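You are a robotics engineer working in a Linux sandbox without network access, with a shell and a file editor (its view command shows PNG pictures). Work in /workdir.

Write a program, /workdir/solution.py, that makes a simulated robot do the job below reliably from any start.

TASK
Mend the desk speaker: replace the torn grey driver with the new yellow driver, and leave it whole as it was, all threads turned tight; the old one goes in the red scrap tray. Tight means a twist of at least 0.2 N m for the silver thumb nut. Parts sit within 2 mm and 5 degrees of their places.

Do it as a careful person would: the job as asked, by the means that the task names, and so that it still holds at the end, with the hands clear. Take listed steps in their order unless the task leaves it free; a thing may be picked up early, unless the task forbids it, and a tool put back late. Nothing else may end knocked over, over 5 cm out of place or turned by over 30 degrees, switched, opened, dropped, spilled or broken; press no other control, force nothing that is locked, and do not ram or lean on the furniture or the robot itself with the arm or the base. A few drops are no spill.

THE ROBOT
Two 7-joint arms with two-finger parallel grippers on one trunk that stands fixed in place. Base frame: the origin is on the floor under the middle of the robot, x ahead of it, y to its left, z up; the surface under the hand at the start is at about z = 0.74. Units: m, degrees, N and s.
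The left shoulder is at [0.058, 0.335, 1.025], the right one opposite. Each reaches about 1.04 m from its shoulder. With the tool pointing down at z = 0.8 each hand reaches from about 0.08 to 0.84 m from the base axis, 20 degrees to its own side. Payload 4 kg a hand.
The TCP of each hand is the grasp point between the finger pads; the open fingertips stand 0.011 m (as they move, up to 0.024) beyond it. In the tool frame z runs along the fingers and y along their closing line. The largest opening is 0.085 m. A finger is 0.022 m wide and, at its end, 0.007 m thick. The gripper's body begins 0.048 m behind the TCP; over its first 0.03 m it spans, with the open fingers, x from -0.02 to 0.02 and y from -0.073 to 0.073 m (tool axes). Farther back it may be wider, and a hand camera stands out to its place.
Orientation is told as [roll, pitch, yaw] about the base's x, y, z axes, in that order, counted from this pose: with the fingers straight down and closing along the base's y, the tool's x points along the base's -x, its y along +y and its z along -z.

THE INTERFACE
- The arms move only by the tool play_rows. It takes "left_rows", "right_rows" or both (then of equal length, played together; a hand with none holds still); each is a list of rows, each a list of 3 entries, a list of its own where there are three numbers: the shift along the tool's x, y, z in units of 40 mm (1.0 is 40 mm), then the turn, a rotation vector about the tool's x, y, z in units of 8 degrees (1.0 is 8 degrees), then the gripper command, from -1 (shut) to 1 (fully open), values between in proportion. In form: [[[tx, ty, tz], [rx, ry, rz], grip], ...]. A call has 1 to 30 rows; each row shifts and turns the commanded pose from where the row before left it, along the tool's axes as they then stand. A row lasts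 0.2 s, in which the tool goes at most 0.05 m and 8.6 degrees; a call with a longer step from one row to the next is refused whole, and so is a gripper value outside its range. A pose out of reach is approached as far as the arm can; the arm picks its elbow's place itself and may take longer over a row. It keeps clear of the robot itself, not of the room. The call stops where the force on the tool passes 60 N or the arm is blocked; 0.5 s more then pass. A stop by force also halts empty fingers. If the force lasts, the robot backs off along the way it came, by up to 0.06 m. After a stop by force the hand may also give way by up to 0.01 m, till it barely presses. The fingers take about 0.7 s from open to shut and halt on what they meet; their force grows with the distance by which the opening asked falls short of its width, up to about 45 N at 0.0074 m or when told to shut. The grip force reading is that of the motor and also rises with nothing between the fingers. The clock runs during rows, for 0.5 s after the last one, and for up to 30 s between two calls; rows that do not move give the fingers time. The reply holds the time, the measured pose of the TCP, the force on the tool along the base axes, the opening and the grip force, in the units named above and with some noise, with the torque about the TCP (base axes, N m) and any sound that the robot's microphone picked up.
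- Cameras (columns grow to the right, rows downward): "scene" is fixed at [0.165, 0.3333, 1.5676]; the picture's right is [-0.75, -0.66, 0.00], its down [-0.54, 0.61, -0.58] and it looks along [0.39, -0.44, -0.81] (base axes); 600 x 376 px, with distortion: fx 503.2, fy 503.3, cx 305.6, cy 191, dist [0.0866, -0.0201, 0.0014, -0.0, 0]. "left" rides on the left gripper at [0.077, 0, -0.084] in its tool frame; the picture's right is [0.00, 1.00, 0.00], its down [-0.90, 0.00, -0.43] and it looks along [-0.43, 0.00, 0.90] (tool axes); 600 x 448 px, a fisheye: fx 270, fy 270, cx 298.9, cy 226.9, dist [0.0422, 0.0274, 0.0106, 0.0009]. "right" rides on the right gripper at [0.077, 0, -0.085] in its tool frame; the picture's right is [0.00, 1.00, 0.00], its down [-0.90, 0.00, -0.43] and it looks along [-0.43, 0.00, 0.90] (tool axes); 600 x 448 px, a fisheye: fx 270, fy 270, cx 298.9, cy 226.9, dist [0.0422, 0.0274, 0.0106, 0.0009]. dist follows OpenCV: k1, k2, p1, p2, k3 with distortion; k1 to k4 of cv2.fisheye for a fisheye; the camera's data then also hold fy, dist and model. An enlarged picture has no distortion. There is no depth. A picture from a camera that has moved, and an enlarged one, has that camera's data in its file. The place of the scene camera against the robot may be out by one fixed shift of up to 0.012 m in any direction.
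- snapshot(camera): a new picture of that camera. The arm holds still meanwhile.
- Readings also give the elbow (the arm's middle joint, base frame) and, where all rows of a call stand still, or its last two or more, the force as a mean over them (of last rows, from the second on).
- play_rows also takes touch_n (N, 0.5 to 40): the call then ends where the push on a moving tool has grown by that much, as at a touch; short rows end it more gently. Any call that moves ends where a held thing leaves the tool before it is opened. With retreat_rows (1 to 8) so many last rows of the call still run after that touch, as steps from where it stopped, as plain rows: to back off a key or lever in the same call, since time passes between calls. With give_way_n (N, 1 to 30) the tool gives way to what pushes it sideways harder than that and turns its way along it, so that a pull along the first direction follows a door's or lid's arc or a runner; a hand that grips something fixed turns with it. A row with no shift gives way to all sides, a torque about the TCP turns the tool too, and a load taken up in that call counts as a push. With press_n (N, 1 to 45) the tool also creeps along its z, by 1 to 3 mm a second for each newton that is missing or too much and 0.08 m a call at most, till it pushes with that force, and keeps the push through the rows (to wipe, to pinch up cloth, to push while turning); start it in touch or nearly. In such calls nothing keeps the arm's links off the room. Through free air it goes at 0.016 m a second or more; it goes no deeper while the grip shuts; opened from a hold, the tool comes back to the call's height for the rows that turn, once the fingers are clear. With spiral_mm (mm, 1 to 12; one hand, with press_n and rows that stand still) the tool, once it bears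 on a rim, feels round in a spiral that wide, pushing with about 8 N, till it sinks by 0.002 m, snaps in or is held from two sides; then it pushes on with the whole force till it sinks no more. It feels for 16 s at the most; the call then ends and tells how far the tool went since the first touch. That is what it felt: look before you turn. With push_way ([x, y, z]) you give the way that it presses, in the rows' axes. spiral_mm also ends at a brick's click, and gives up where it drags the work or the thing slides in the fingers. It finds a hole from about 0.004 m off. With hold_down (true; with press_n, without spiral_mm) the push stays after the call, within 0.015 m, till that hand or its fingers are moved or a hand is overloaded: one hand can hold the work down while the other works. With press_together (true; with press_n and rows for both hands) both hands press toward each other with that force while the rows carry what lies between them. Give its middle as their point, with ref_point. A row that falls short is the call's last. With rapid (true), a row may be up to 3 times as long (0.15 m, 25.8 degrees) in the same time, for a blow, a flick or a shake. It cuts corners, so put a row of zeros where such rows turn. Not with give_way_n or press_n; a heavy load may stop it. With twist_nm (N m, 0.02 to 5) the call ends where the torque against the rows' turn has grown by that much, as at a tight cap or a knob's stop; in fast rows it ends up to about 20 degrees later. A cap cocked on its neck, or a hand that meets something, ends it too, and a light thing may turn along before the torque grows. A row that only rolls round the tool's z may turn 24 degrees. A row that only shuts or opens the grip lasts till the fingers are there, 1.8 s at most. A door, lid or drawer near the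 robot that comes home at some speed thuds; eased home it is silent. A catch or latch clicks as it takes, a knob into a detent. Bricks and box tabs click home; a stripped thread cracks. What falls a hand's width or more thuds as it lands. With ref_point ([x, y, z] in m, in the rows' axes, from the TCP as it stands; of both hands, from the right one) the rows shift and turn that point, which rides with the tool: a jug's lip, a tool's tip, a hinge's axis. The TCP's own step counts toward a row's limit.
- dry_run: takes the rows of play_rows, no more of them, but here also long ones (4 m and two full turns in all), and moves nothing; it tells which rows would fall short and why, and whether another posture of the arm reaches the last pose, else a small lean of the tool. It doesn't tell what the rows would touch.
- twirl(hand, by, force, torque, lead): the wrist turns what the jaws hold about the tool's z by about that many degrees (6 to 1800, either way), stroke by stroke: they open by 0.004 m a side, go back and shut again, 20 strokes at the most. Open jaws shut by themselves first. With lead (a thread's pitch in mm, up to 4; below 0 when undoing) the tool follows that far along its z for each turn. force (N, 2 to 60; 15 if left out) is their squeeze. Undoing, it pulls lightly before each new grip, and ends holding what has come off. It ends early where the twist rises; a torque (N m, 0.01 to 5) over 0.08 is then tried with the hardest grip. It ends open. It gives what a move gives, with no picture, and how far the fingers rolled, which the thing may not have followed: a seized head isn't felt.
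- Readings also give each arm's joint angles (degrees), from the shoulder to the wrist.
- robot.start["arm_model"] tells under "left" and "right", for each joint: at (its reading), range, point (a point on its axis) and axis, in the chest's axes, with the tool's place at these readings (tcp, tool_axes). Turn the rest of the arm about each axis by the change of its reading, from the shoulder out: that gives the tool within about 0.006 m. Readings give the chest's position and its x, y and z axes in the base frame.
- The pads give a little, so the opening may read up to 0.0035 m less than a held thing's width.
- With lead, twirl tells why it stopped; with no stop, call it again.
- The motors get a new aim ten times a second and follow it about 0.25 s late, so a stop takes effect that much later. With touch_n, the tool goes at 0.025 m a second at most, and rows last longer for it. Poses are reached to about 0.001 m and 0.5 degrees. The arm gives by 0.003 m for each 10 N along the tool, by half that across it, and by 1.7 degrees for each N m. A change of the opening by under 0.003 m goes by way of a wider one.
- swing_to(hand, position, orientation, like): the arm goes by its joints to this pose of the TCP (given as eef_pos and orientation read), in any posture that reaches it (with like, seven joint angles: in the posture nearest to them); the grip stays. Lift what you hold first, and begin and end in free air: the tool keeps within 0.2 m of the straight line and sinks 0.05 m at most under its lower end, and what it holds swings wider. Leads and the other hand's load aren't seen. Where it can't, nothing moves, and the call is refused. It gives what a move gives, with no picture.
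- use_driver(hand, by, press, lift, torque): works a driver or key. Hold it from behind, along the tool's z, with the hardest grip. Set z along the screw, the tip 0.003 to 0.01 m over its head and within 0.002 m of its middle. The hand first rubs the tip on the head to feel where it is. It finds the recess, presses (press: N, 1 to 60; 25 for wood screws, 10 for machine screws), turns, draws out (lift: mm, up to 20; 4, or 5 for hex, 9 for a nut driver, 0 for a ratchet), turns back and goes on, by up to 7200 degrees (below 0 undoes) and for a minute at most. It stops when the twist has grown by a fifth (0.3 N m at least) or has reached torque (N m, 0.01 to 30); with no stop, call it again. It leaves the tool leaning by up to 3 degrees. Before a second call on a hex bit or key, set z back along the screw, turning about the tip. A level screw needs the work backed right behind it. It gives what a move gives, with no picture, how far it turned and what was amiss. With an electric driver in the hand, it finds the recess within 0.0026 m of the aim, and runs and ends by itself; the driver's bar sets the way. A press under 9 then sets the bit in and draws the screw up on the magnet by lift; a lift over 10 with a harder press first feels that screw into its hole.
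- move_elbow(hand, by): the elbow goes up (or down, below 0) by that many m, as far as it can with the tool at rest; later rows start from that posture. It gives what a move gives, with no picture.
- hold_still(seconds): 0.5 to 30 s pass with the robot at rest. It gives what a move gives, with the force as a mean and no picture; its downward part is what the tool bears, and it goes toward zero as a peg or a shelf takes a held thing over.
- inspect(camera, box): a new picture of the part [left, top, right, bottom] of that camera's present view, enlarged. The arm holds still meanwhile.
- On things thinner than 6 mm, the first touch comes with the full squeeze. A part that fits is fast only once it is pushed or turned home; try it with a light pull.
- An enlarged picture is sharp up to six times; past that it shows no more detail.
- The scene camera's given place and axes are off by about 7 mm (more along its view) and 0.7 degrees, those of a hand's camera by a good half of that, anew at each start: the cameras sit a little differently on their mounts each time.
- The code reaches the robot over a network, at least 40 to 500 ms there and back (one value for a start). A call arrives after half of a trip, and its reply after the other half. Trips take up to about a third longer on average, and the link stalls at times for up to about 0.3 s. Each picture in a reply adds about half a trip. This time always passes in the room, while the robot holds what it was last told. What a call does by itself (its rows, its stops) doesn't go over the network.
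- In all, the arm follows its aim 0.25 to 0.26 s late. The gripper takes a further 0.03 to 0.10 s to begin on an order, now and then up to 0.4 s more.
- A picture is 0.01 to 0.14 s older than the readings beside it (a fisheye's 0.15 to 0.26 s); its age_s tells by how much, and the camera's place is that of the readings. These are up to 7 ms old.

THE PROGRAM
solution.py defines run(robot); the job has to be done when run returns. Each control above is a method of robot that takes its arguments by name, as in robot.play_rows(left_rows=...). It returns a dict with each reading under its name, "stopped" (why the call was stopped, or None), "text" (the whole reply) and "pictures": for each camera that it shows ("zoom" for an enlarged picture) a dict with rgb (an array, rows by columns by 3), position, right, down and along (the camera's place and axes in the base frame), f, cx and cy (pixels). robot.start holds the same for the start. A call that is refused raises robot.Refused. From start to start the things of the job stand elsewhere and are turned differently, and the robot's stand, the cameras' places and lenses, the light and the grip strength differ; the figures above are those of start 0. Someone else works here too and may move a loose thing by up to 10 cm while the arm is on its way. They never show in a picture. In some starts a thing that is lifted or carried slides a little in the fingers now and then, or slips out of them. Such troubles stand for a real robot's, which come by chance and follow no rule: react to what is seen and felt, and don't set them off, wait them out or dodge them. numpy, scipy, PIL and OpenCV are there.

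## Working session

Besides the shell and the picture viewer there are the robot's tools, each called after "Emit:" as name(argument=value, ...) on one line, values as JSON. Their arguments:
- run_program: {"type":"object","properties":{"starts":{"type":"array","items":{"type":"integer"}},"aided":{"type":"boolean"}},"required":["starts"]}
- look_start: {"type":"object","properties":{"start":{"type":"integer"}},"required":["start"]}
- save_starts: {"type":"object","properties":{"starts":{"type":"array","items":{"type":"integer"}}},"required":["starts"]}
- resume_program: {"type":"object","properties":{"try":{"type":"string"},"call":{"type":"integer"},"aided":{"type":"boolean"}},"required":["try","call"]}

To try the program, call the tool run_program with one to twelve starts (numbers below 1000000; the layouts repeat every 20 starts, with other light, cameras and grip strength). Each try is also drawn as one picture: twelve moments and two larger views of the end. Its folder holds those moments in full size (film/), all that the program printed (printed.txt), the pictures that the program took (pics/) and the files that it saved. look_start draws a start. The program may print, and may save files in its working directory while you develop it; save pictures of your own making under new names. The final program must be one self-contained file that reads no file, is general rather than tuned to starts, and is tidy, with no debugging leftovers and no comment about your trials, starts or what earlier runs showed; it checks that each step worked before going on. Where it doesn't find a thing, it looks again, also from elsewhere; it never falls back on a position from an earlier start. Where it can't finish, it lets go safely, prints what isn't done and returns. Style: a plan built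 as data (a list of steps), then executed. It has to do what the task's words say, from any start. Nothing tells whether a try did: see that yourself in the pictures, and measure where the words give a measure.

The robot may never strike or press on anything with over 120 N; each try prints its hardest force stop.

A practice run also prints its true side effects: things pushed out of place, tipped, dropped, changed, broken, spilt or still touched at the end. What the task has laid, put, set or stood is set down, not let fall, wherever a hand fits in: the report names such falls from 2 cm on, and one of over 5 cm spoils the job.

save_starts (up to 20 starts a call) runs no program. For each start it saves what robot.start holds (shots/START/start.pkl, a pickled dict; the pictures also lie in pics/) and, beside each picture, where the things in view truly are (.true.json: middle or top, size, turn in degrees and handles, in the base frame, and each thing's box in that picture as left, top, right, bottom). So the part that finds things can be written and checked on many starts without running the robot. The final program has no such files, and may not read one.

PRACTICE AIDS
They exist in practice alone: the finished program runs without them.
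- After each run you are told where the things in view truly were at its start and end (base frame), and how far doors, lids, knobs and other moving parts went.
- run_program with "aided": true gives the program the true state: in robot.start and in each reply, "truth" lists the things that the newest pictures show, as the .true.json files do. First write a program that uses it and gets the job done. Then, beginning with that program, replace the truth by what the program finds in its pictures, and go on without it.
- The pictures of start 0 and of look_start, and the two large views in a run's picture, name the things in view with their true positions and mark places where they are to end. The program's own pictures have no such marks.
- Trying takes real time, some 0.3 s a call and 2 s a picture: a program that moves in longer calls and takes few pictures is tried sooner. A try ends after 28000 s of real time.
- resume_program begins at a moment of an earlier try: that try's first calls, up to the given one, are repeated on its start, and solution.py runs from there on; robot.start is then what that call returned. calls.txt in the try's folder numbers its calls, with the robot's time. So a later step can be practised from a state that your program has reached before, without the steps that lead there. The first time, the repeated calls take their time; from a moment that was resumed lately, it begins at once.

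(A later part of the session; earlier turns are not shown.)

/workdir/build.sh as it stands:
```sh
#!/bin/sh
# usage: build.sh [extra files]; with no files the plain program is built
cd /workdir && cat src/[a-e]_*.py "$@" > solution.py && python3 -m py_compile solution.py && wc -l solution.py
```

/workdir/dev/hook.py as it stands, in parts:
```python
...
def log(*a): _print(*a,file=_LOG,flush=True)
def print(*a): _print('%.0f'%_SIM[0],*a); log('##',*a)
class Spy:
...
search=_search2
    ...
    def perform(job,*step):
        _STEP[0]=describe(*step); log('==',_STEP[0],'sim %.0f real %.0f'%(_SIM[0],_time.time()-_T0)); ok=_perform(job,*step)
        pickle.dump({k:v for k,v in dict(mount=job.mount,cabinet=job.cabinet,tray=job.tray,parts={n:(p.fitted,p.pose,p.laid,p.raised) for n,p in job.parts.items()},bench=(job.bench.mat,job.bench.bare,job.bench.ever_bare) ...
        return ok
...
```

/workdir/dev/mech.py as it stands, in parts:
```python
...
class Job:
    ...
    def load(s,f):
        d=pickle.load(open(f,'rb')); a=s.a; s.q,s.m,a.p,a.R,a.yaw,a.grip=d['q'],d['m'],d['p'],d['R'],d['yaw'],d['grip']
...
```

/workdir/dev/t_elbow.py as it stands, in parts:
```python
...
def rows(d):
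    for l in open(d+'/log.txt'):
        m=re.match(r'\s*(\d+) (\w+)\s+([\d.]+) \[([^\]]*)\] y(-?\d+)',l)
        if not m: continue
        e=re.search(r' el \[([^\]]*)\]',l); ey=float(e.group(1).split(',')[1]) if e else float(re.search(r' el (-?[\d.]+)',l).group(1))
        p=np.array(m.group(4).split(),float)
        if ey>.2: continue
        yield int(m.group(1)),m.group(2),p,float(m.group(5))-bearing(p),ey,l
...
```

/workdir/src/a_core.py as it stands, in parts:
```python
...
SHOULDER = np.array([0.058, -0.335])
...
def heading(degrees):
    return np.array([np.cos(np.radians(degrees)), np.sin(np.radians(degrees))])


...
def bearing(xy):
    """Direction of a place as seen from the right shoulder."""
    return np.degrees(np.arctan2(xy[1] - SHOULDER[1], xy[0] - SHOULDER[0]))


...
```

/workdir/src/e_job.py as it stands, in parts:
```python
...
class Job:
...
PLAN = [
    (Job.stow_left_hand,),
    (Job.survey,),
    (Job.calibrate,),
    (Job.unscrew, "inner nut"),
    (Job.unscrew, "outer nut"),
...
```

```bash
cd /workdir/dev && python3 - <<'EOF'
import re,glob,numpy as np
for d in sorted(glob.glob('/workdir/runs/047*')+glob.glob('/workdir/runs/050*')+glob.glob('/workdir/runs/052*')):
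    F={}; T=[]; step=''
    for l in open(d+'/log.txt'):
        if l.startswith('=='): step=l; 
        m=re.match(r'\s*\d+ (\w+).* F \[([^\]]*)\] T (-?[\d.]+)',l)
        if not m: continue
        f=np.array(m.group(2).split(','),float); F.setdefault(m.group(1),[]).append(np.hypot(*f[:2]))
        if m.group(1)=='tighten': T.append((step[11:16],float(m.group(3))))
    tt={k:sorted([t for n,t in T if n==k])[-2:] for k in ('outer','inner')}
    print(d[-12:],' '.join('%s %.1f/%.1f'%(k,np.mean(F[k]),np.max(F[k])) for k in ('grip_nut','stroke','turn_to','comes_off','tighten') if k in F),tt)
EOF
grep -n "^==\|^##" ../runs/052_start245/log.txt | cut -c1-150; sed -n '/== level/,/== tighten outer/p' ../runs/052_start247/log.txt | grep "stroke" | sed -e 's/ e \[.*\] F/ F/; s/ J \[.*\] el \[[^]]*\]//' | cut -c1-150
```

```text
/047_start11 grip_nut 1.9/4.8 stroke 2.7/8.0 comes_off 2.1/7.7 tighten 2.1/5.2 {'outer': [0.32, 0.35], 'inner': [0.34, 0.35]}
047_start214 grip_nut 2.2/7.3 stroke 3.0/6.0 comes_off 2.4/6.5 tighten 2.8/6.3 {'outer': [0.31, 0.4], 'inner': [0.27, 0.28]}
047_start235 grip_nut 2.3/5.4 stroke 3.4/7.7 comes_off 2.5/7.9 tighten 1.7/3.8 {'outer': [0.34, 0.35], 'inner': [0.33, 0.33]}
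s/047_start7 grip_nut 2.4/5.5 stroke 3.3/7.6 comes_off 2.9/7.6 tighten 1.8/4.0 {'outer': [0.35, 0.37], 'inner': [0.31, 0.35]}
050_start245 grip_nut 2.3/5.8 stroke 3.0/6.2 comes_off 2.6/7.4 tighten 4.7/7.2 {'outer': [0.32, 0.36], 'inner': [0.33, 0.39]}
050_start247 grip_nut 2.4/5.3 stroke 3.4/7.7 comes_off 2.4/4.9 tighten 1.8/3.9 {'outer': [0.29, 0.32], 'inner': [0.31, 0.33]}
/052_start14 grip_nut 1.9/8.5 stroke 3.6/8.2 turn_to 0.7/1.6 comes_off 2.0/4.7 tighten 2.7/7.0 {'outer': [0.37, 0.37], 'inner': [0.27, 0.37]}
/052_start17 grip_nut 1.5/4.3 stroke 3.4/8.2 turn_to 0.7/1.7 comes_off 2.6/5.4 tighten 3.4/6.2 {'outer': [0.35, 0.42], 'inner': [0.33, 0.35]}
052_start245 grip_nut 1.6/5.0 stroke 3.2/7.0 turn_to 0.7/2.0 comes_off 2.7/7.3 tighten 2.3/4.4 {'outer': [0.32, 0.37], 'inner': [0.32, 0.36]}
052_start247 grip_nut 1.7/6.7 stroke 2.8/5.7 turn_to 0.6/1.7 comes_off 2.2/4.9 tighten 2.2/5.2 {'outer': [0.3, 0.3], 'inner': [0.34, 0.35]}
1:== stow left hand sim 0 real 0
3:== survey sim 4 real 2
18:== calibrate sim 14 real 9
33:== unscrew inner nut sim 32 real 23
115:== unscrew outer nut sim 180 real 215
198:== remove inner washer sim 328 real 391
210:== remove outer washer sim 346 real 407
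222:== remove grille sim 364 real 418
234:== remove clamp plate sim 381 real 430
244:## remove clamp plate: stopped in row 5 (right hand): the held thing left the tool; the commanded pose is now the measured one
287:== scrap old driver sim 471 real 500
308:== install new driver sim 497 real 519
327:== install clamp plate sim 518 real 535
339:## install clamp plate: stopped in row 12 (right hand): the held thing left the tool; the commanded pose is now the measured one
401:## install clamp plate: the fingers met something over the clamp plate
485:== install grille sim 784 real 725
504:== install inner washer sim 803 real 738
523:== install outer washer sim 822 real 751
543:== start nut inner nut sim 851 real 779
587:== run down inner nut sim 915 real 835
629:== start nut outer nut sim 991 real 905
671:== level outer nut and inner nut sim 1056 real 970
752:== tighten outer nut sim 1194 real 1113
786:== tighten inner nut sim 1237 real 1165
809:== check inner nut sim 1264 real 1193
814:== check outer nut sim 1265 real 1194
819:== withdraw sim 1268 real 1196
821:## The speaker is mended.
417 stroke      773.2 [ 0.4224 -0.0213  0.8686] y-309 F [0.5, 1.5, 0.3] T -0.04 g 0.0255 14.6  
422 stroke      782.2 [ 0.4218 -0.0218  0.8688] y-309 F [-1.7, 1.3, 0.8] T -0.02 g 0.0262 17.3  
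427 stroke      791.2 [ 0.4218 -0.0217  0.8681] y-309 F [-2.9, -1.1, -0.3] T 0.02 g 0.0252 11.2  
432 stroke      800.0 [ 0.4215 -0.0217  0.8672] y-309 F [-1.1, 0.1, -0.5] T -0.04 g 0.0257 13.2  
437 stroke      809.0 [ 0.4209 -0.0213  0.867 ] y-309 F [-1.8, -0.9, 0.1] T -0.03 g 0.0263 13.8  
442 stroke      817.7 [ 0.4225 -0.0224  0.8667] y-309 F [-0.8, -1.0, -0.3] T 0.03 g 0.0251 13.0  
447 stroke      827.1 [ 0.422  -0.0214  0.8662] y-309 F [-1.5, 4.0, 0.4] T -0.02 g 0.0256 13.4  
452 stroke      836.6 [ 0.4215 -0.0216  0.8657] y-309 F [-2.0, 0.3, 0.2] T 0.03 g 0.0257 13.6  
457 stroke      845.6 [ 0.4211 -0.0221  0.8651] y-309 F [-2.0, -1.2, 0.5] T 0.01 g 0.0258 13.9  
462 stroke      854.4 [ 0.4212 -0.022   0.8654] y-309 F [-2.0, -0.4, -0.1] T -0.04 g 0.0254 13.5  
467 stroke      863.1 [ 0.4223 -0.0227  0.8641] y-286 F [-0.3, -0.3, 0.2] T -0.02 g 0.0254 14.2 STOP  the torque grew by the amount asked; the command
469 stroke      866.5 [ 0.4225 -0.0219  0.8644] y-176 F [2.6, 1.8, -0.1] T -0.04 g 0.0254 36.8  
473 stroke      874.4 [ 0.4229 -0.0225  0.8666] y-199 F [1.1, 2.4, -0.7] T 0.02 g 0.0252 39.0  
484 stroke      890.1 [ 0.4034 -0.1132  0.8653] y-317 F [-1.2, -2.2, 0.7] T -0.02 g 0.0259 14.5  
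489 stroke      899.2 [ 0.403  -0.1143  0.866 ] y-274 F [0.2, 1.2, 0.6] T -0.05 g 0.0252 14.5 STOP  the torque grew by the amount asked; the commanded
491 stroke      901.7 [ 0.4039 -0.114   0.8661] y-229 F [2.4, 2.0, 0.1] T 0.0 g 0.0252 37.9  
```

```bash
cd /workdir && ./build.sh && cp solution.py bak/solution_053.py && cp -r src bak/src_053 && awk 'length>120' solution.py | wc -l; diff bak/solution_049.py solution.py
```

```text
1768 solution.py
0
267a268,271
>     @property
>     def elbow(self):
>         return np.array(self.read("elbow"))
> 
329a334,336
>     def raise_elbow(self):
>         self.reply = self.robot.move_elbow(hand=self.side, by=0.25)
> 
653a661,665
>     @property
>     def edge(self):
>         """The y at which the mat ends on the right; until that has been seen, the shoulder's."""
>         return self.points[0, np.argmax(self.mat.sum(0) > 20), 1] if self.mat.any() else SHOULDER[1]
> 
656c668
<         return (np.argmax(self.mat.sum(0) > 20) - np.arange(self.mat.shape[1])) * self.CELL
---
>         return self.edge - self.points[0, :, 1]
866c878,880
< STROKE = (-350, -130)      # yaws, counted from the bearing, between which a nut is turned
---
> ELBOW_UP = -230            # past this yaw, counted from the bearing, the elbow swings out as the hand turns
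> ELBOW_SWING = 0.0025       # by this much for each degree
> STROKE = (-350, -190)      # yaws, counted from the bearing, between which a nut is turned
1001c1015
<             xy = np.array([x, np.clip(around[1] + y, -0.42, 0.12)])
---
>             xy = np.array([x, np.clip(around[1] + y, max(self.bench.edge, -0.42), 0.12)])
1010c1024,1025
<             xy = np.clip(eye + LENS[0] * heading(bearing(eye) + yaw), (0.28, -0.45), (0.65, 0.18))
---
>             xy = eye + LENS[0] * heading(bearing(eye) + yaw)
>             xy = np.clip(xy, (0.28, max(self.bench.edge, -0.45)), (0.65, 0.18))
1050a1066,1080
>     def mind_elbow(self):
>         """Raise the elbow if it has swung out past the mat, toward the wall."""
>         hand = self.hand
>         if hand.elbow[1] < self.bench.edge and (hand.elbow[:2] - SHOULDER) @ heading(bearing(hand.aim) - 90) > 0.03:
>             hand.raise_elbow()
> 
>     def turn_to(self, yaw):
>         """Roll the hand to a yaw; outward only as far at a time as the elbow has room."""
>         hand = self.hand
>         self.mind_elbow()
>         while abs(yaw - hand.yaw) > 1:
>             room = hand.elbow[1] - self.bench.edge + 0.05
>             hand.move(hand.roll(min(yaw, hand.yaw + max(room / ELBOW_SWING, 15))), trust=0)
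>             self.mind_elbow()
> 
1052c1082
<         """Go up, over the work and down to a pose, and come to rest there."""
---
>         """Go up, over the work and down to a pose, and come to rest there. Turning outward is left to the last."""
1054c1084
<         hand, rows = self.hand, []
---
>         hand, rows, far = self.hand, [], apart(xy, self.hand.aim)
1055a1086
>         first = min(yaw, max(bearing(xy) + ELBOW_UP, hand.yaw if far < 0.05 else -np.inf))
1060,1064c1091,1098
<         if abs(yaw - hand.yaw) > 45 + 160 * apart(xy, hand.aim):
<             rows += hand.roll(yaw + bearing(hand.aim) - bearing(xy))
<         rows += hand.line(xy, max(z, cruise), yaw, lean_for(xy, max(z, cruise)))
<         if z < cruise:
<             rows += hand.line(z=z, lean=lean_for(xy, z), tilt=tilt, step=0.022)
---
>         if abs(first - hand.yaw) > 45 + 160 * far:
>             rows += hand.roll(first + bearing(hand.aim) - bearing(xy))
>         rows += hand.line(xy, max(z, cruise), first, lean_for(xy, max(z, cruise)))
>         if yaw > first + 5:
>             hand.move(rows, trust=0)
>             self.turn_to(yaw)
>             rows = []
>         rows += hand.line(z=z, yaw=yaw, lean=lean_for(xy, z), tilt=tilt, step=0.022)
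1423d1456
<         rows = []
1425,1428c1458,1461
<             rows += hand.wait(1, AJAR) + hand.line(seat, seat[2] + nut.drop)
<             rows += hand.roll(high if by < 0 else low) + hand.wait()
<         if rows or hand.opening != opening:
<             hand.move(rows + hand.wait(1, opening), trust=0.15)
---
>             hand.move(hand.wait(1, AJAR) + hand.line(seat, seat[2] + nut.drop), trust=0)
>             self.turn_to(high if by < 0 else low)
>         if hand.opening != opening:
>             hand.move(hand.wait(1, opening), trust=0.15)
1463c1496
<         for _ in range(16):
---
>         for _ in range(22):
1485c1518
<         around = self.spot(starts[1], CABINET, self.hand.position, 0.45)
---
>         around = self.spot(starts[1], CABINET, starts[1].tcp, 0.45)
1487c1520
<             [CABINET, TRAY, NEW_DRIVER], self.hand.position if around is None else around, starts)
---
>             [CABINET, TRAY, NEW_DRIVER], starts[1].tcp if around is None else around, starts)
1517c1550
<             for _ in range(17):
---
>             for _ in range(24):
1593,1594c1626,1627
<             for _ in range(3):
<                 self.stroke(nut, -160, press_n=3)
---
>             for _ in range(4):
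>                 self.stroke(nut, -120, press_n=3)
```

Emit:
run_program(starts=[261,262,263,264,265,266,267,268,269,270])

```text
start 261: the program ran to its end; ended at 936 s after 588 calls; force stops 0; side effects: none; picture: runs/053_start261/film.png
truly, at the start (base frame, m): wooden speaker cabinet middle [0.435, -0.152, 0.796], turned -135.0 degrees; new yellow driver middle [0.447, -0.336, 0.758], turned -103.0 degrees; black clamp plate middle [0.452, -0.135, 0.82], turned -135.0 degrees; silver grille middle [0.452, -0.135, 0.826], turned -135.0 degrees; red rubber washer middle [0.486, -0.102, 0.835], turned -135.0 degrees; red rubber washer middle [0.419, -0.169, 0.835], turned -135.0 degrees; silver thumb nut middle [0.486, -0.102, 0.847], turned -135.0 degrees; silver thumb nut middle [0.419, -0.169, 0.847], turned -135.0 degrees; torn grey driver middle [0.452, -0.135, 0.8], turned -135.0 degrees; scrap top [0.51, 0.105, 0.744], turned -90.0 degrees; red scrap tray middle [0.51, 0.105, 0.755], turned -90.0 degrees; press plate middle [0.495, 0.315, 0.757], turned -90.0 degrees; desk speaker leaflet middle [0.671, -0.181, 0.873], turned -91.0 degrees; red silicone pad middle [0.325, 0.305, 0.744], turned 0.0 degrees
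truly, at the end (base frame, m): wooden speaker cabinet middle [0.434, -0.152, 0.796], turned -136.0 degrees; new yellow driver middle [0.451, -0.135, 0.8], turned -53.0 degrees; black clamp plate middle [0.451, -0.135, 0.82], turned -136.0 degrees; silver grille middle [0.451, -0.135, 0.826], turned -137.0 degrees; red rubber washer middle [0.485, -0.103, 0.835], turned -158.0 degrees; red rubber washer middle [0.417, -0.167, 0.835], turned -130.0 degrees; silver thumb nut middle [0.485, -0.103, 0.847], turned 145.0 degrees; silver thumb nut middle [0.417, -0.168, 0.847], turned -33.0 degrees; torn grey driver middle [0.508, 0.105, 0.762], turned -146.0 degrees; scrap top [0.51, 0.105, 0.744], turned -90.0 degrees; desk speaker leaflet middle [0.671, -0.181, 0.873], turned -91.0 degrees; black thumb nut middle [0.282, 0.439, 0.747], turned -90.0 degrees; yellow buffer middle [0.342, 0.45, 0.746], turned -90.0 degrees; black thumb nut middle [0.282, 0.501, 0.747], turned -90.0 degrees; yellow buffer middle [0.342, 0.505, 0.746], turned -90.0 degrees; red silicone pad middle [0.325, 0.305, 0.744], turned 0.0 degrees
install new driver: stopped in row 11 (right hand): the arm was blocked (upper arm on something outside); the commanded pose is now the measured one
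The speaker is mended.

start 262: the program ran to its end; ended at 939 s after 563 calls; force stops 0; side effects: none; picture: runs/053_start262/film.png
truly, at the start (base frame, m): wooden speaker cabinet middle [0.449, -0.02, 0.796], turned -101.0 degrees; new yellow driver middle [0.476, -0.258, 0.758], turned -97.0 degrees; black clamp plate middle [0.453, 0.004, 0.82], turned -101.0 degrees; silver grille middle [0.453, 0.004, 0.826], turned -101.0 degrees; red rubber washer middle [0.462, 0.05, 0.835], turned -101.0 degrees; red rubber washer middle [0.445, -0.043, 0.835], turned -101.0 degrees; silver thumb nut middle [0.462, 0.05, 0.847], turned -101.0 degrees; silver thumb nut middle [0.445, -0.043, 0.847], turned -101.0 degrees; torn grey driver middle [0.453, 0.004, 0.8], turned -101.0 degrees; scrap top [0.56, 0.205, 0.744], turned -90.0 degrees; desk speaker leaflet middle [0.727, -0.121, 0.873], turned -94.0 degrees; red scrap tray middle [0.56, 0.205, 0.755], turned -90.0 degrees; red silicone pad middle [0.375, 0.405, 0.744], turned 0.0 degrees; press plate middle [0.545, 0.415, 0.757], turned -90.0 degrees; yellow buffer middle [0.392, 0.55, 0.746], turned -90.0 degrees; black thumb nut middle [0.332, 0.539, 0.747], turned -90.0 degrees
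truly, at the end (base frame, m): wooden speaker cabinet middle [0.447, -0.017, 0.796], turned -102.0 degrees; new yellow driver middle [0.452, 0.006, 0.8], turned -100.0 degrees; black clamp plate middle [0.452, 0.006, 0.82], turned -102.0 degrees; silver grille middle [0.452, 0.006, 0.826], turned -102.0 degrees; red rubber washer middle [0.46, 0.053, 0.835], turned -99.0 degrees; red rubber washer middle [0.442, -0.04, 0.835], turned -92.0 degrees; silver thumb nut middle [0.461, 0.053, 0.847], turned -102.0 degrees; silver thumb nut middle [0.442, -0.039, 0.847], turned 19.0 degrees; torn grey driver middle [0.557, 0.205, 0.762], turned -103.0 degrees; scrap top [0.56, 0.205, 0.744], turned -90.0 degrees; red silicone pad middle [0.375, 0.405, 0.744], turned 0.0 degrees; red scrap tray middle [0.56, 0.205, 0.755], turned -90.0 degrees; black thumb nut middle [0.332, 0.539, 0.747], turned -90.0 degrees; yellow buffer middle [0.392, 0.55, 0.746], turned -90.0 degrees; black thumb nut middle [0.332, 0.601, 0.747], turned -90.0 degrees; desk speaker leaflet middle [0.727, -0.121, 0.873], turned -94.0 degrees
The speaker is mended.

start 263: the program ran to its end; ended at 890 s after 550 calls; force stops 0; side effects: none; picture: runs/053_start263/film.png
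truly, at the start (base frame, m): wooden speaker cabinet middle [0.49, -0.166, 0.796], turned -91.0 degrees; new yellow driver middle [0.516, -0.3, 0.758], turned -82.0 degrees; black clamp plate middle [0.49, -0.142, 0.82], turned -91.0 degrees; silver grille middle [0.49, -0.142, 0.826], turned -91.0 degrees; red rubber washer middle [0.491, -0.095, 0.835], turned -91.0 degrees; red rubber washer middle [0.489, -0.189, 0.835], turned -91.0 degrees; silver thumb nut middle [0.491, -0.095, 0.847], turned -91.0 degrees; silver thumb nut middle [0.489, -0.189, 0.847], turned -91.0 degrees; torn grey driver middle [0.49, -0.142, 0.8], turned -91.0 degrees; scrap top [0.487, 0.077, 0.744], turned -170.0 degrees; desk speaker leaflet middle [0.687, -0.079, 0.873], turned -87.0 degrees; red scrap tray middle [0.487, 0.077, 0.755], turned -170.0 degrees; press plate middle [0.495, 0.365, 0.757], turned -90.0 degrees
truly, at the end (base frame, m): wooden speaker cabinet middle [0.491, -0.164, 0.796], turned -91.0 degrees; new yellow driver middle [0.491, -0.14, 0.8], turned -88.0 degrees; black clamp plate middle [0.492, -0.141, 0.82], turned -91.0 degrees; silver grille middle [0.491, -0.14, 0.826], turned -91.0 degrees; red rubber washer middle [0.492, -0.093, 0.835], turned -84.0 degrees; red rubber washer middle [0.49, -0.188, 0.835], turned -81.0 degrees; silver thumb nut middle [0.492, -0.093, 0.847], turned -78.0 degrees; silver thumb nut middle [0.491, -0.187, 0.847], turned -111.0 degrees; torn grey driver middle [0.487, 0.078, 0.762], turned -92.0 degrees; scrap top [0.487, 0.077, 0.744], turned -170.0 degrees; desk speaker leaflet middle [0.687, -0.079, 0.873], turned -87.0 degrees; red scrap tray middle [0.487, 0.077, 0.755], turned -170.0 degrees; red silicone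 pad middle [0.325, 0.355, 0.744], turned 0.0 degrees; black thumb nut middle [0.282, 0.489, 0.747], turned -90.0 degrees; yellow buffer middle [0.342, 0.5, 0.746], turned -90.0 degrees; black thumb nut middle [0.282, 0.551, 0.747], turned -90.0 degrees
The speaker is mended.

start 264: the program ran to its end; ended at 877 s after 561 calls; force stops 0; side effects: none; picture: runs/053_start264/film.png
truly, at the start (base frame, m): wooden speaker cabinet middle [0.438, -0.021, 0.796], turned -68.0 degrees; new yellow driver middle [0.549, -0.202, 0.758], turned -79.0 degrees; black clamp plate middle [0.429, 0.002, 0.82], turned -68.0 degrees; silver grille middle [0.429, 0.002, 0.826], turned -68.0 degrees; red rubber washer middle [0.411, 0.045, 0.835], turned -68.0 degrees; red rubber washer middle [0.446, -0.042, 0.835], turned -68.0 degrees; silver thumb nut middle [0.411, 0.045, 0.847], turned -68.0 degrees; silver thumb nut middle [0.446, -0.042, 0.847], turned -68.0 degrees; torn grey driver middle [0.429, 0.002, 0.8], turned -68.0 degrees; scrap top [0.56, 0.205, 0.744], turned -90.0 degrees; red scrap tray middle [0.56, 0.205, 0.755], turned -90.0 degrees; red silicone pad middle [0.375, 0.405, 0.744], turned 0.0 degrees; press plate middle [0.545, 0.415, 0.757], turned -90.0 degrees; desk speaker leaflet middle [0.742, 0.011, 0.873], turned -92.0 degrees; yellow buffer middle [0.392, 0.55, 0.746], turned -90.0 degrees; black thumb nut middle [0.332, 0.539, 0.747], turned -90.0 degrees
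truly, at the end (base frame, m): wooden speaker cabinet middle [0.438, -0.02, 0.796], turned -68.0 degrees; new yellow driver middle [0.43, 0.002, 0.8], turned -82.0 degrees; black clamp plate middle [0.43, 0.002, 0.82], turned -68.0 degrees; silver grille middle [0.43, 0.002, 0.826], turned -68.0 degrees; red rubber washer middle [0.412, 0.047, 0.835], turned -74.0 degrees; red rubber washer middle [0.448, -0.041, 0.835], turned -49.0 degrees; silver thumb nut middle [0.412, 0.046, 0.847], turned -14.0 degrees; silver thumb nut middle [0.447, -0.041, 0.847], turned -26.0 degrees; torn grey driver middle [0.56, 0.203, 0.762], turned -70.0 degrees; scrap top [0.56, 0.205, 0.744], turned -90.0 degrees; red silicone pad middle [0.375, 0.405, 0.744], turned 0.0 degrees; black thumb nut middle [0.332, 0.539, 0.747], turned -90.0 degrees; red scrap tray middle [0.56, 0.205, 0.755], turned -90.0 degrees; yellow buffer middle [0.392, 0.55, 0.746], turned -90.0 degrees; black thumb nut middle [0.332, 0.601, 0.747], turned -90.0 degrees; yellow buffer middle [0.392, 0.605, 0.746], turned -90.0 degrees
The speaker is mended.

start 265: the program ran to its end; ended at 929 s after 574 calls; force stops 0; side effects: none; picture: runs/053_start265/film.png
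truly, at the start (base frame, m): wooden speaker cabinet middle [0.386, -0.219, 0.796], turned -65.0 degrees; new yellow driver middle [0.512, -0.338, 0.758], turned -90.0 degrees; black clamp plate middle [0.375, -0.197, 0.82], turned -65.0 degrees; silver grille middle [0.375, -0.197, 0.826], turned -65.0 degrees; red rubber washer middle [0.355, -0.155, 0.835], turned -65.0 degrees; red rubber washer middle [0.396, -0.24, 0.835], turned -65.0 degrees; silver thumb nut middle [0.355, -0.155, 0.847], turned -65.0 degrees; silver thumb nut middle [0.396, -0.24, 0.847], turned -65.0 degrees; torn grey driver middle [0.375, -0.197, 0.8], turned -65.0 degrees; scrap top [0.428, 0.063, 0.744], turned 55.0 degrees; desk speaker leaflet middle [0.668, -0.147, 0.873], turned -88.0 degrees; red scrap tray middle [0.428, 0.063, 0.755], turned 55.0 degrees
truly, at the end (base frame, m): wooden speaker cabinet middle [0.385, -0.217, 0.796], turned -66.0 degrees; new yellow driver middle [0.376, -0.196, 0.8], turned -91.0 degrees; black clamp plate middle [0.375, -0.195, 0.82], turned -66.0 degrees; silver grille middle [0.375, -0.196, 0.826], turned -66.0 degrees; red rubber washer middle [0.356, -0.153, 0.835], turned -63.0 degrees; red rubber washer middle [0.394, -0.239, 0.835], turned -88.0 degrees; silver thumb nut middle [0.356, -0.153, 0.847], turned 62.0 degrees; silver thumb nut middle [0.395, -0.238, 0.847], turned -16.0 degrees; torn grey driver middle [0.429, 0.062, 0.762], turned -63.0 degrees; scrap top [0.428, 0.063, 0.744], turned 55.0 degrees; red silicone pad middle [0.325, 0.355, 0.744], turned 0.0 degrees; black thumb nut middle [0.282, 0.489, 0.747], turned -90.0 degrees; yellow buffer middle [0.342, 0.5, 0.746], turned -90.0 degrees; black thumb nut middle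 [0.282, 0.551, 0.747], turned -90.0 degrees; yellow buffer middle [0.342, 0.555, 0.746], turned -90.0 degrees; red scrap tray middle [0.428, 0.063, 0.755], turned 55.0 degrees
The speaker is mended.

start 266: the program ran to its end; ended at 875 s after 551 calls; force stops 0; side effects: none; picture: runs/053_start266/film.png
truly, at the start (base frame, m): wooden speaker cabinet middle [0.45, -0.242, 0.796], turned -116.0 degrees; new yellow driver middle [0.474, -0.383, 0.758], turned -101.0 degrees; black clamp plate middle [0.461, -0.22, 0.82], turned -116.0 degrees; silver grille middle [0.461, -0.22, 0.826], turned -116.0 degrees; red rubber washer middle [0.481, -0.178, 0.835], turned -116.0 degrees; red rubber washer middle [0.44, -0.263, 0.835], turned -116.0 degrees; silver thumb nut middle [0.481, -0.178, 0.847], turned -116.0 degrees; silver thumb nut middle [0.44, -0.263, 0.847], turned -116.0 degrees; torn grey driver middle [0.461, -0.22, 0.8], turned -116.0 degrees; scrap top [0.462, -0.03, 0.744], turned -17.0 degrees; red scrap tray middle [0.462, -0.03, 0.755], turned -17.0 degrees; red silicone pad middle [0.325, 0.255, 0.744], turned 0.0 degrees; press plate middle [0.495, 0.265, 0.757], turned -90.0 degrees; desk speaker leaflet middle [0.688, -0.155, 0.873], turned -93.0 degrees
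truly, at the end (base frame, m): wooden speaker cabinet middle [0.45, -0.24, 0.796], turned -117.0 degrees; new yellow driver middle [0.461, -0.219, 0.8], turned -124.0 degrees; black clamp plate middle [0.461, -0.218, 0.82], turned -116.0 degrees; silver grille middle [0.461, -0.219, 0.826], turned -116.0 degrees; red rubber washer middle [0.481, -0.178, 0.835], turned -94.0 degrees; red rubber washer middle [0.44, -0.261, 0.835], turned -92.0 degrees; silver thumb nut middle [0.482, -0.177, 0.847], turned 34.0 degrees; silver thumb nut middle [0.44, -0.261, 0.847], turned -47.0 degrees; torn grey driver middle [0.463, -0.03, 0.762], turned -117.0 degrees; scrap top [0.462, -0.03, 0.744], turned -17.0 degrees; desk speaker leaflet middle [0.688, -0.155, 0.873], turned -93.0 degrees; red scrap tray middle [0.462, -0.03, 0.755], turned -17.0 degrees; yellow buffer middle [0.342, 0.4, 0.746], turned -90.0 degrees; yellow buffer middle [0.342, 0.455, 0.746], turned -90.0 degrees; black thumb nut middle [0.282, 0.389, 0.747], turned -90.0 degrees; black thumb nut middle [0.282, 0.451, 0.747], turned -90.0 degrees
The speaker is mended.

start 267: the program ran to its end; ended at 1055 s after 618 calls; force stops 0; side effects: none; picture: runs/053_start267/film.png
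truly, at the start (base frame, m): wooden speaker cabinet middle [0.409, -0.09, 0.796], turned -100.0 degrees; new yellow driver middle [0.48, -0.182, 0.758], turned -77.0 degrees; black clamp plate middle [0.413, -0.066, 0.82], turned -100.0 degrees; silver grille middle [0.413, -0.066, 0.826], turned -100.0 degrees; red rubber washer middle [0.422, -0.02, 0.835], turned -100.0 degrees; red rubber washer middle [0.405, -0.113, 0.835], turned -100.0 degrees; silver thumb nut middle [0.422, -0.02, 0.847], turned -100.0 degrees; silver thumb nut middle [0.405, -0.113, 0.847], turned -100.0 degrees; torn grey driver middle [0.413, -0.066, 0.8], turned -100.0 degrees; scrap top [0.431, 0.127, 0.744], turned 103.0 degrees; red scrap tray middle [0.431, 0.127, 0.755], turned 103.0 degrees; desk speaker leaflet middle [0.685, -0.084, 0.873], turned -101.0 degrees; press plate middle [0.545, 0.465, 0.757], turned -90.0 degrees; red silicone pad middle [0.375, 0.455, 0.744], turned 0.0 degrees
truly, at the end (base frame, m): wooden speaker cabinet middle [0.408, -0.093, 0.796], turned -100.0 degrees; new yellow driver middle [0.412, -0.07, 0.8], turned -163.0 degrees; black clamp plate middle [0.412, -0.069, 0.82], turned -100.0 degrees; silver grille middle [0.412, -0.07, 0.826], turned -100.0 degrees; red rubber washer middle [0.421, -0.023, 0.835], turned -94.0 degrees; red rubber washer middle [0.404, -0.116, 0.835], turned -84.0 degrees; silver thumb nut middle [0.42, -0.023, 0.847], turned 50.0 degrees; silver thumb nut middle [0.404, -0.115, 0.847], turned 22.0 degrees; torn grey driver middle [0.431, 0.128, 0.762], turned -99.0 degrees; scrap top [0.431, 0.127, 0.744], turned 103.0 degrees; red scrap tray middle [0.431, 0.127, 0.755], turned 103.0 degrees; red silicone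 pad middle [0.375, 0.455, 0.744], turned 0.0 degrees; desk speaker leaflet middle [0.685, -0.084, 0.873], turned -101.0 degrees; black thumb nut middle [0.332, 0.589, 0.747], turned -90.0 degrees; yellow buffer middle [0.392, 0.6, 0.746], turned -90.0 degrees; press plate middle [0.545, 0.465, 0.757], turned -90.0 degrees
start nut outer nut: the outer nut isn't where it was seen
The speaker is mended.

start 268: the program ran to its end; ended at 392 s after 237 calls; force stops 0; side effects: none; picture: runs/053_start268/film.png
truly, at the start (base frame, m): wooden speaker cabinet middle [0.43, -0.16, 0.796], turned -23.0 degrees; black clamp plate middle [0.408, -0.15, 0.82], turned -23.0 degrees; silver grille middle [0.408, -0.15, 0.826], turned -23.0 degrees; red rubber washer middle [0.365, -0.132, 0.835], turned -23.0 degrees; red rubber washer middle [0.452, -0.169, 0.835], turned -23.0 degrees; silver thumb nut middle [0.365, -0.132, 0.847], turned -23.0 degrees; silver thumb nut middle [0.452, -0.169, 0.847], turned -23.0 degrees; torn grey driver middle [0.408, -0.15, 0.8], turned -23.0 degrees; scrap top [0.423, 0.092, 0.744], turned -76.0 degrees; red scrap tray middle [0.423, 0.092, 0.755], turned -76.0 degrees; desk speaker leaflet middle [0.693, -0.075, 0.873], turned -89.0 degrees
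truly, at the end (base frame, m): wooden speaker cabinet middle [0.43, -0.16, 0.796], turned -23.0 degrees; black clamp plate middle [0.408, -0.15, 0.82], turned -23.0 degrees; silver grille middle [0.408, -0.15, 0.826], turned -23.0 degrees; red rubber washer middle [0.365, -0.132, 0.835], turned -23.0 degrees; red rubber washer middle [0.452, -0.169, 0.835], turned -23.0 degrees; silver thumb nut middle [0.365, -0.132, 0.847], turned -23.0 degrees; silver thumb nut middle [0.452, -0.169, 0.847], turned -23.0 degrees; torn grey driver middle [0.408, -0.15, 0.8], turned -23.0 degrees; scrap top [0.423, 0.092, 0.744], turned -76.0 degrees; desk speaker leaflet middle [0.693, -0.075, 0.873], turned -89.0 degrees; red silicone pad middle [0.375, 0.455, 0.744], turned 0.0 degrees; black thumb nut middle [0.332, 0.589, 0.747], turned -90.0 degrees; yellow buffer middle [0.392, 0.6, 0.746], turned -90.0 degrees; press plate middle [0.545, 0.465, 0.757], turned -90.0 degrees; black thumb nut middle [0.332, 0.651, 0.747], turned -90.0 degrees; yellow buffer middle [0.392, 0.655, 0.746], turned -90.0 degrees
survey: the new driver can't be found
survey: the new driver can't be found
survey: the new driver can't be found
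survey: the new driver can't be found
survey: the new driver can't be found
survey: the new driver can't be found
survey: the new driver can't be found
survey: the new driver can't be found
survey: the new driver can't be found
survey: the new driver can't be found
Not done: survey; calibrate; unscrew inner nut; unscrew outer nut; remove inner washer; remove outer washer; remove grille; remove clamp plate; scrap old driver; install new driver; install clamp plate; install grille; install inner washer; install outer washer; start nut inner nut; run down inner nut; start nut outer nut; level outer nut and inner nut; tighten outer nut; tighten inner nut; check inner nut; check outer nut; withdraw

start 269: the program ran to its end; ended at 969 s after 558 calls; force stops 0; side effects: none; picture: runs/053_start269/film.png
truly, at the start (base frame, m): wooden speaker cabinet middle [0.391, -0.182, 0.796], turned -130.0 degrees; new yellow driver middle [0.46, -0.327, 0.758], turned -82.0 degrees; black clamp plate middle [0.406, -0.163, 0.82], turned -130.0 degrees; silver grille middle [0.406, -0.163, 0.826], turned -130.0 degrees; red rubber washer middle [0.437, -0.128, 0.835], turned -130.0 degrees; red rubber washer middle [0.376, -0.199, 0.835], turned -130.0 degrees; silver thumb nut middle [0.437, -0.128, 0.847], turned -130.0 degrees; silver thumb nut middle [0.376, -0.199, 0.847], turned -130.0 degrees; torn grey driver middle [0.406, -0.163, 0.8], turned -130.0 degrees; scrap top [0.445, 0.035, 0.744], turned 33.0 degrees; red scrap tray middle [0.445, 0.035, 0.755], turned 33.0 degrees; desk speaker leaflet middle [0.673, -0.222, 0.873], turned -94.0 degrees; red silicone pad middle [0.325, 0.305, 0.744], turned 0.0 degrees; press plate middle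 [0.495, 0.315, 0.757], turned -90.0 degrees
truly, at the end (base frame, m): wooden speaker cabinet middle [0.392, -0.18, 0.796], turned -133.0 degrees; new yellow driver middle [0.408, -0.163, 0.8], turned -86.0 degrees; black clamp plate middle [0.408, -0.163, 0.82], turned -133.0 degrees; silver grille middle [0.408, -0.163, 0.826], turned -133.0 degrees; red rubber washer middle [0.44, -0.129, 0.835], turned -117.0 degrees; red rubber washer middle [0.376, -0.198, 0.835], turned -125.0 degrees; silver thumb nut middle [0.44, -0.128, 0.847], turned -40.0 degrees; silver thumb nut middle [0.376, -0.197, 0.847], turned -72.0 degrees; torn grey driver middle [0.444, 0.032, 0.762], turned -112.0 degrees; scrap top [0.445, 0.035, 0.744], turned 33.0 degrees; desk speaker leaflet middle [0.673, -0.222, 0.873], turned -94.0 degrees; yellow buffer middle [0.342, 0.45, 0.746], turned -90.0 degrees; red scrap tray middle [0.445, 0.035, 0.755], turned 33.0 degrees; black thumb nut middle [0.282, 0.439, 0.747], turned -90.0 degrees; yellow buffer middle [0.342, 0.505, 0.746], turned -90.0 degrees; black thumb nut middle [0.282, 0.501, 0.747], turned -90.0 degrees
The speaker is mended.

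start 270: the program ran to its end; ended at 356 s after 221 calls; force stops 0; side effects: none; picture: runs/053_start270/film.png
truly, at the start (base frame, m): wooden speaker cabinet middle [0.5, -0.312, 0.81], turned -21.0 degrees; new yellow driver middle [0.603, -0.332, 0.759], turned -79.0 degrees; black clamp plate middle [0.476, -0.302, 0.83], turned -21.0 degrees; silver grille middle [0.475, -0.302, 0.837], turned -21.0 degrees; red rubber washer middle [0.431, -0.285, 0.839], turned -23.0 degrees; red rubber washer middle [0.517, -0.319, 0.852], turned -21.0 degrees; silver thumb nut middle [0.428, -0.284, 0.85], turned -21.0 degrees; silver thumb nut middle [0.515, -0.318, 0.863], turned -21.0 degrees; torn grey driver middle [0.478, -0.303, 0.81], turned -40.0 degrees; scrap top [0.517, -0.132, 0.744], turned 27.0 degrees; red scrap tray middle [0.517, -0.132, 0.755], turned 27.0 degrees; red silicone pad middle [0.425, 0.255, 0.744], turned 0.0 degrees
truly, at the end (base frame, m): wooden speaker cabinet middle [0.454, -0.292, 0.81], turned -13.0 degrees; new yellow driver middle [0.556, -0.3, 0.759], turned -74.0 degrees; black clamp plate middle [0.428, -0.285, 0.83], turned -14.0 degrees; silver grille middle [0.427, -0.285, 0.837], turned -14.0 degrees; red rubber washer middle [0.381, -0.274, 0.839], turned -13.0 degrees; red rubber washer middle [0.471, -0.295, 0.852], turned -14.0 degrees; silver thumb nut middle [0.378, -0.274, 0.85], turned -13.0 degrees; silver thumb nut middle [0.469, -0.295, 0.864], turned -13.0 degrees; torn grey driver middle [0.429, -0.287, 0.81], turned -38.0 degrees; scrap top [0.517, -0.132, 0.744], turned 27.0 degrees; black thumb nut middle [0.382, 0.451, 0.747], turned -90.0 degrees; black thumb nut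 middle [0.382, 0.389, 0.747], turned -90.0 degrees; yellow buffer middle [0.442, 0.4, 0.746], turned -90.0 degrees; yellow buffer middle [0.442, 0.455, 0.746], turned -90.0 degrees; red scrap tray middle [0.517, -0.132, 0.755], turned 27.0 degrees; desk speaker leaflet middle [0.786, -0.224, 0.873], turned -88.0 degrees
survey: the cabinet and the new driver can't be found
survey: the cabinet and the new driver can't be found
survey: the cabinet and the new driver can't be found
survey: the cabinet and the new driver can't be found
survey: the cabinet and the new driver can't be found
survey: the cabinet and the new driver can't be found
survey: the cabinet and the new driver can't be found
survey: the cabinet and the new driver can't be found
survey: the cabinet and the new driver can't be found
survey: the cabinet and the new driver can't be found
Not done: survey; calibrate; unscrew inner nut; unscrew outer nut; remove inner washer; remove outer washer; remove grille; remove clamp plate; scrap old driver; install new driver; install clamp plate; install grille; install inner washer; install outer washer; start nut inner nut; run down inner nut; start nut outer nut; level outer nut and inner nut; tighten outer nut; tighten inner nut; check inner nut; check outer nut; withdraw
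```

```bash
cd /workdir && ls runs/053_start261 runs/053_start261/pics | head -20 && grep -n -i "block" runs/053_start261/calls.txt | cut -c1-300; sed -n 1,5p runs/053_start261/calls.txt | cut -c1-300
```

```text
runs/053_start261:
calls.txt
film
film.png
pics
printed.txt
solution.py

runs/053_start261/pics:
000_left.json
000_left.png
000_right.json
000_right.png
000_scene.json
000_scene.png
006_right.json
006_right.png
008_zoom.json
008_zoom.png
013_zoom.json
1 4.3 s play_rows
2 9.7 s play_rows
3 10.8 s play_rows
4 12.2 s play_rows
5 12.2 s snapshot
```

```bash
cd /workdir && python3 - <<'EOF'
import glob,json,numpy as np
calls={int(l.split()[0]):l.strip() for l in open('runs/053_start261/calls.txt') if l.split()[0].isdigit()}
for f in sorted(glob.glob('runs/053_start261/pics/*.json')):
    d=json.load(open(f)); n=int(f.split('/')[-1][:3])
    if 150<n<340:
        r=np.array(d['right']); yaw=np.degrees(np.arctan2(r[1],r[0]))-90
        print(f.split('/')[-1],np.round(d['position'],3),'yaw %.0f'%yaw,calls.get(n))
EOF
grep -v "play_rows$\|snapshot$\|inspect$" runs/053_start261/calls.txt | head -40
```

```text
208_zoom.json [ 0.473 -0.115  0.98 ] yaw -135 208 358.9 s play_rows
214_right.json [ 0.473 -0.117  0.965] yaw -135 214 368.3 s play_rows
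222_zoom.json [ 0.543 -0.048  0.982] yaw -135 222 378.3 s play_rows
227_right.json [ 0.54  -0.048  0.965] yaw -135 227 387.2 s play_rows
237_zoom.json [ 0.508 -0.081  0.983] yaw -135 237 402.1 s play_rows
242_right.json [ 0.506 -0.082  0.962] yaw -135 242 409.1 s play_rows
253_zoom.json [ 0.508 -0.082  0.981] yaw -135 253 426.4 s move_elbow
258_right.json [ 0.506 -0.082  0.96 ] yaw -135 258 432.4 s play_rows
270_zoom.json [ 0.505 -0.081  0.982] yaw -135 270 452.2 s play_rows
279_right.json [0.577 0.14  1.008] yaw -147 279 463.9 s play_rows
284_right.json [0.573 0.146 0.982] yaw -147 284 470.6 s play_rows
291_right.json [ 0.542 -0.128  1.126] yaw -161 291 478.8 s play_rows
298_zoom.json [ 0.527 -0.346  0.911] yaw -190 298 490.4 s move_elbow
305_zoom.json [ 0.506 -0.081  0.999] yaw -135 305 499.4 s inspect
311_zoom.json [ 0.508 -0.082  0.98 ] yaw -135 311 509.1 s play_rows
315_zoom.json [0.441 0.016 0.879] yaw -160 315 513.9 s play_rows
323_zoom.json [ 0.507 -0.081  0.965] yaw -135 323 524.2 s inspect
329_zoom.json [ 0.507 -0.082  0.981] yaw -134 329 533.4 s play_rows
333_zoom.json [0.409 0.149 0.882] yaw -140 333 538.4 s play_rows
172 304.8 s move_elbow
253 426.4 s move_elbow
255 429.4 s move_elbow
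298 490.4 s move_elbow
352 572.2 s move_elbow
363 591.6 s move_elbow
375 609.3 s move_elbow
```

View /workdir/runs/053_start261/film.png

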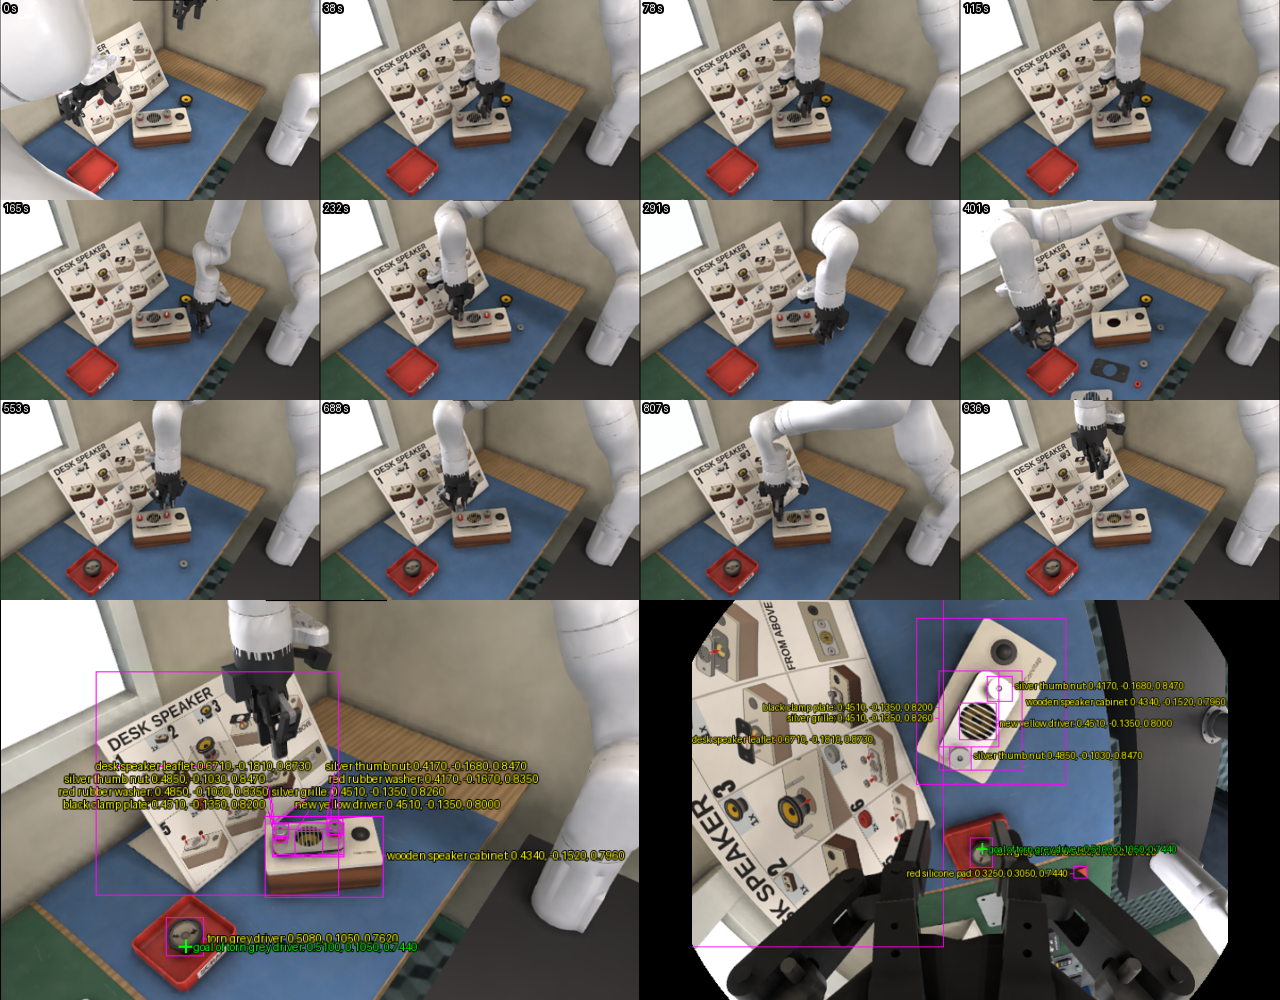

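```bash
cd /workdir && cat > dev/exp054.py <<'EOF'


def run(robot):
    job=Job(robot)
    for step in PLAN[:11]: perform(job,*step)
EOF
./build.sh dev/hook.py dev/exp054.py; cd dev; python3 - <<'EOF'
from t_elbow import *
for d in sorted(glob.glob('/workdir/runs/052*')):
    R=list(rows(d)); out=[]
    for (n,w,p,rel,ey,l),(n2,w2,p2,rel2,ey2,l2) in zip(R,R[1:]):
        if w2=='travel' and p2[1]<p[1]-0.15:
            def ob(l,p):
                e=np.array(re.search(r' el \[([^\]]*)\]',l).group(1).split(','),float); return (e[:2]-SHOULDER)@heading(bearing(p)-90)
            out.append('(dy %.2f rel %.0f>%.0f out %.2f>%.2f)'%(p2[1]-p[1],rel,rel2,ob(l,p),ob(l2,p2)))
    print(d[-12:],' '.join(out))
EOF
```

```text
1855 solution.py
/052_start14 (dy -0.19 rel -282>-242 out -0.02>-0.02) (dy -0.17 rel -242>-249 out -0.02>-0.05) (dy -0.26 rel -309>-250 out -0.01>-0.02) (dy -0.39 rel -281>-230 out -0.02>-0.04) (dy -0.25 rel -309>-250 out -0.01>-0.03) (dy -0.22 rel -250>-230 out -0.03>-0.05) (dy -0.19 rel -315>-230 out -0.02>0.01)
/052_start17 (dy -0.20 rel -273>-324 out -0.08>-0.12) (dy -0.16 rel -327>-319 out -0.12>-0.11) (dy -0.43 rel -335>-271 out -0.09>-0.10) (dy -0.16 rel -327>-319 out -0.12>-0.11) (dy -0.16 rel -346>-315 out -0.13>-0.10) (dy -0.15 rel -330>-325 out -0.15>-0.15)
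052_start245 (dy -0.29 rel -199>-259 out 0.17>-0.00) (dy -0.16 rel -257>-267 out -0.05>-0.05) (dy -0.36 rel -193>-267 out 0.17>0.00) (dy -0.40 rel -291>-241 out 0.02>0.01) (dy -0.25 rel -271>-231 out -0.00>-0.01) (dy -0.24 rel -268>-230 out 0.04>-0.02) (dy -0.36 rel -273>-267 out -0.01>-0.02) (dy -0.16 rel -257>-267 out -0.01>-0.02) (dy -0.17 rel -267>-310 out -0.03>-0.11) (dy -0.23 rel -274>-235 out -0.02>-0.03) (dy -0.21 rel -300>-229 out -0.08>-0.04)
052_start247 (dy -0.17 rel -190>-248 out 0.06>-0.06) (dy -0.21 rel -190>-299 out 0.14>-0.08) (dy -0.16 rel -313>-280 out -0.10>-0.08) (dy -0.22 rel -332>-317 out -0.10>-0.10) (dy -0.31 rel -331>-230 out -0.09>-0.05) (dy -0.20 rel -317>-291 out -0.11>-0.10) (dy -0.18 rel -265>-321 out -0.05>-0.11) (dy -0.26 rel -321>-285 out -0.10>-0.10)
```

Emit:
run_program(starts=[261], aided=true)

```text
start 261: the program ran to its end; ended at 436 s after 263 calls; force stops 0; side effects: none; picture: runs/054_start261/film.png
truly, at the start (base frame, m): wooden speaker cabinet middle [0.435, -0.152, 0.796], turned -135.0 degrees; new yellow driver middle [0.447, -0.336, 0.758], turned -103.0 degrees; black clamp plate middle [0.452, -0.135, 0.82], turned -135.0 degrees; silver grille middle [0.452, -0.135, 0.826], turned -135.0 degrees; red rubber washer middle [0.486, -0.102, 0.835], turned -135.0 degrees; red rubber washer middle [0.419, -0.169, 0.835], turned -135.0 degrees; silver thumb nut middle [0.486, -0.102, 0.847], turned -135.0 degrees; silver thumb nut middle [0.419, -0.169, 0.847], turned -135.0 degrees; torn grey driver middle [0.452, -0.135, 0.8], turned -135.0 degrees; scrap top [0.51, 0.105, 0.744], turned -90.0 degrees; red scrap tray middle [0.51, 0.105, 0.755], turned -90.0 degrees; press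 plate middle [0.495, 0.315, 0.757], turned -90.0 degrees; desk speaker leaflet middle [0.671, -0.181, 0.873], turned -91.0 degrees; red silicone pad middle [0.325, 0.305, 0.744], turned 0.0 degrees
truly, at the end (base frame, m): wooden speaker cabinet middle [0.435, -0.153, 0.796], turned -135.0 degrees; new yellow driver middle [0.452, -0.136, 0.8], turned -49.0 degrees; black clamp plate middle [0.371, -0.011, 0.742], turned -170.0 degrees; silver grille middle [0.351, 0.102, 0.745], turned -140.0 degrees; red rubber washer middle [0.271, -0.02, 0.744], turned -115.0 degrees; red rubber washer middle [0.5, -0.23, 0.744], turned 142.0 degrees; silver thumb nut middle [0.29, -0.09, 0.747], turned -125.0 degrees; silver thumb nut middle [0.328, -0.259, 0.747], turned -143.0 degrees; torn grey driver middle [0.509, 0.105, 0.762], turned -146.0 degrees; scrap top [0.51, 0.105, 0.744], turned -90.0 degrees; desk speaker leaflet middle [0.671, -0.181, 0.873], turned -91.0 degrees; red scrap tray middle [0.51, 0.105, 0.755], turned -90.0 degrees; black thumb nut middle [0.282, 0.439, 0.747], turned -90.0 degrees; yellow buffer middle [0.342, 0.45, 0.746], turned -90.0 degrees; black thumb nut middle [0.282, 0.501, 0.747], turned -90.0 degrees; yellow buffer middle [0.342, 0.505, 0.746], turned -90.0 degrees
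```

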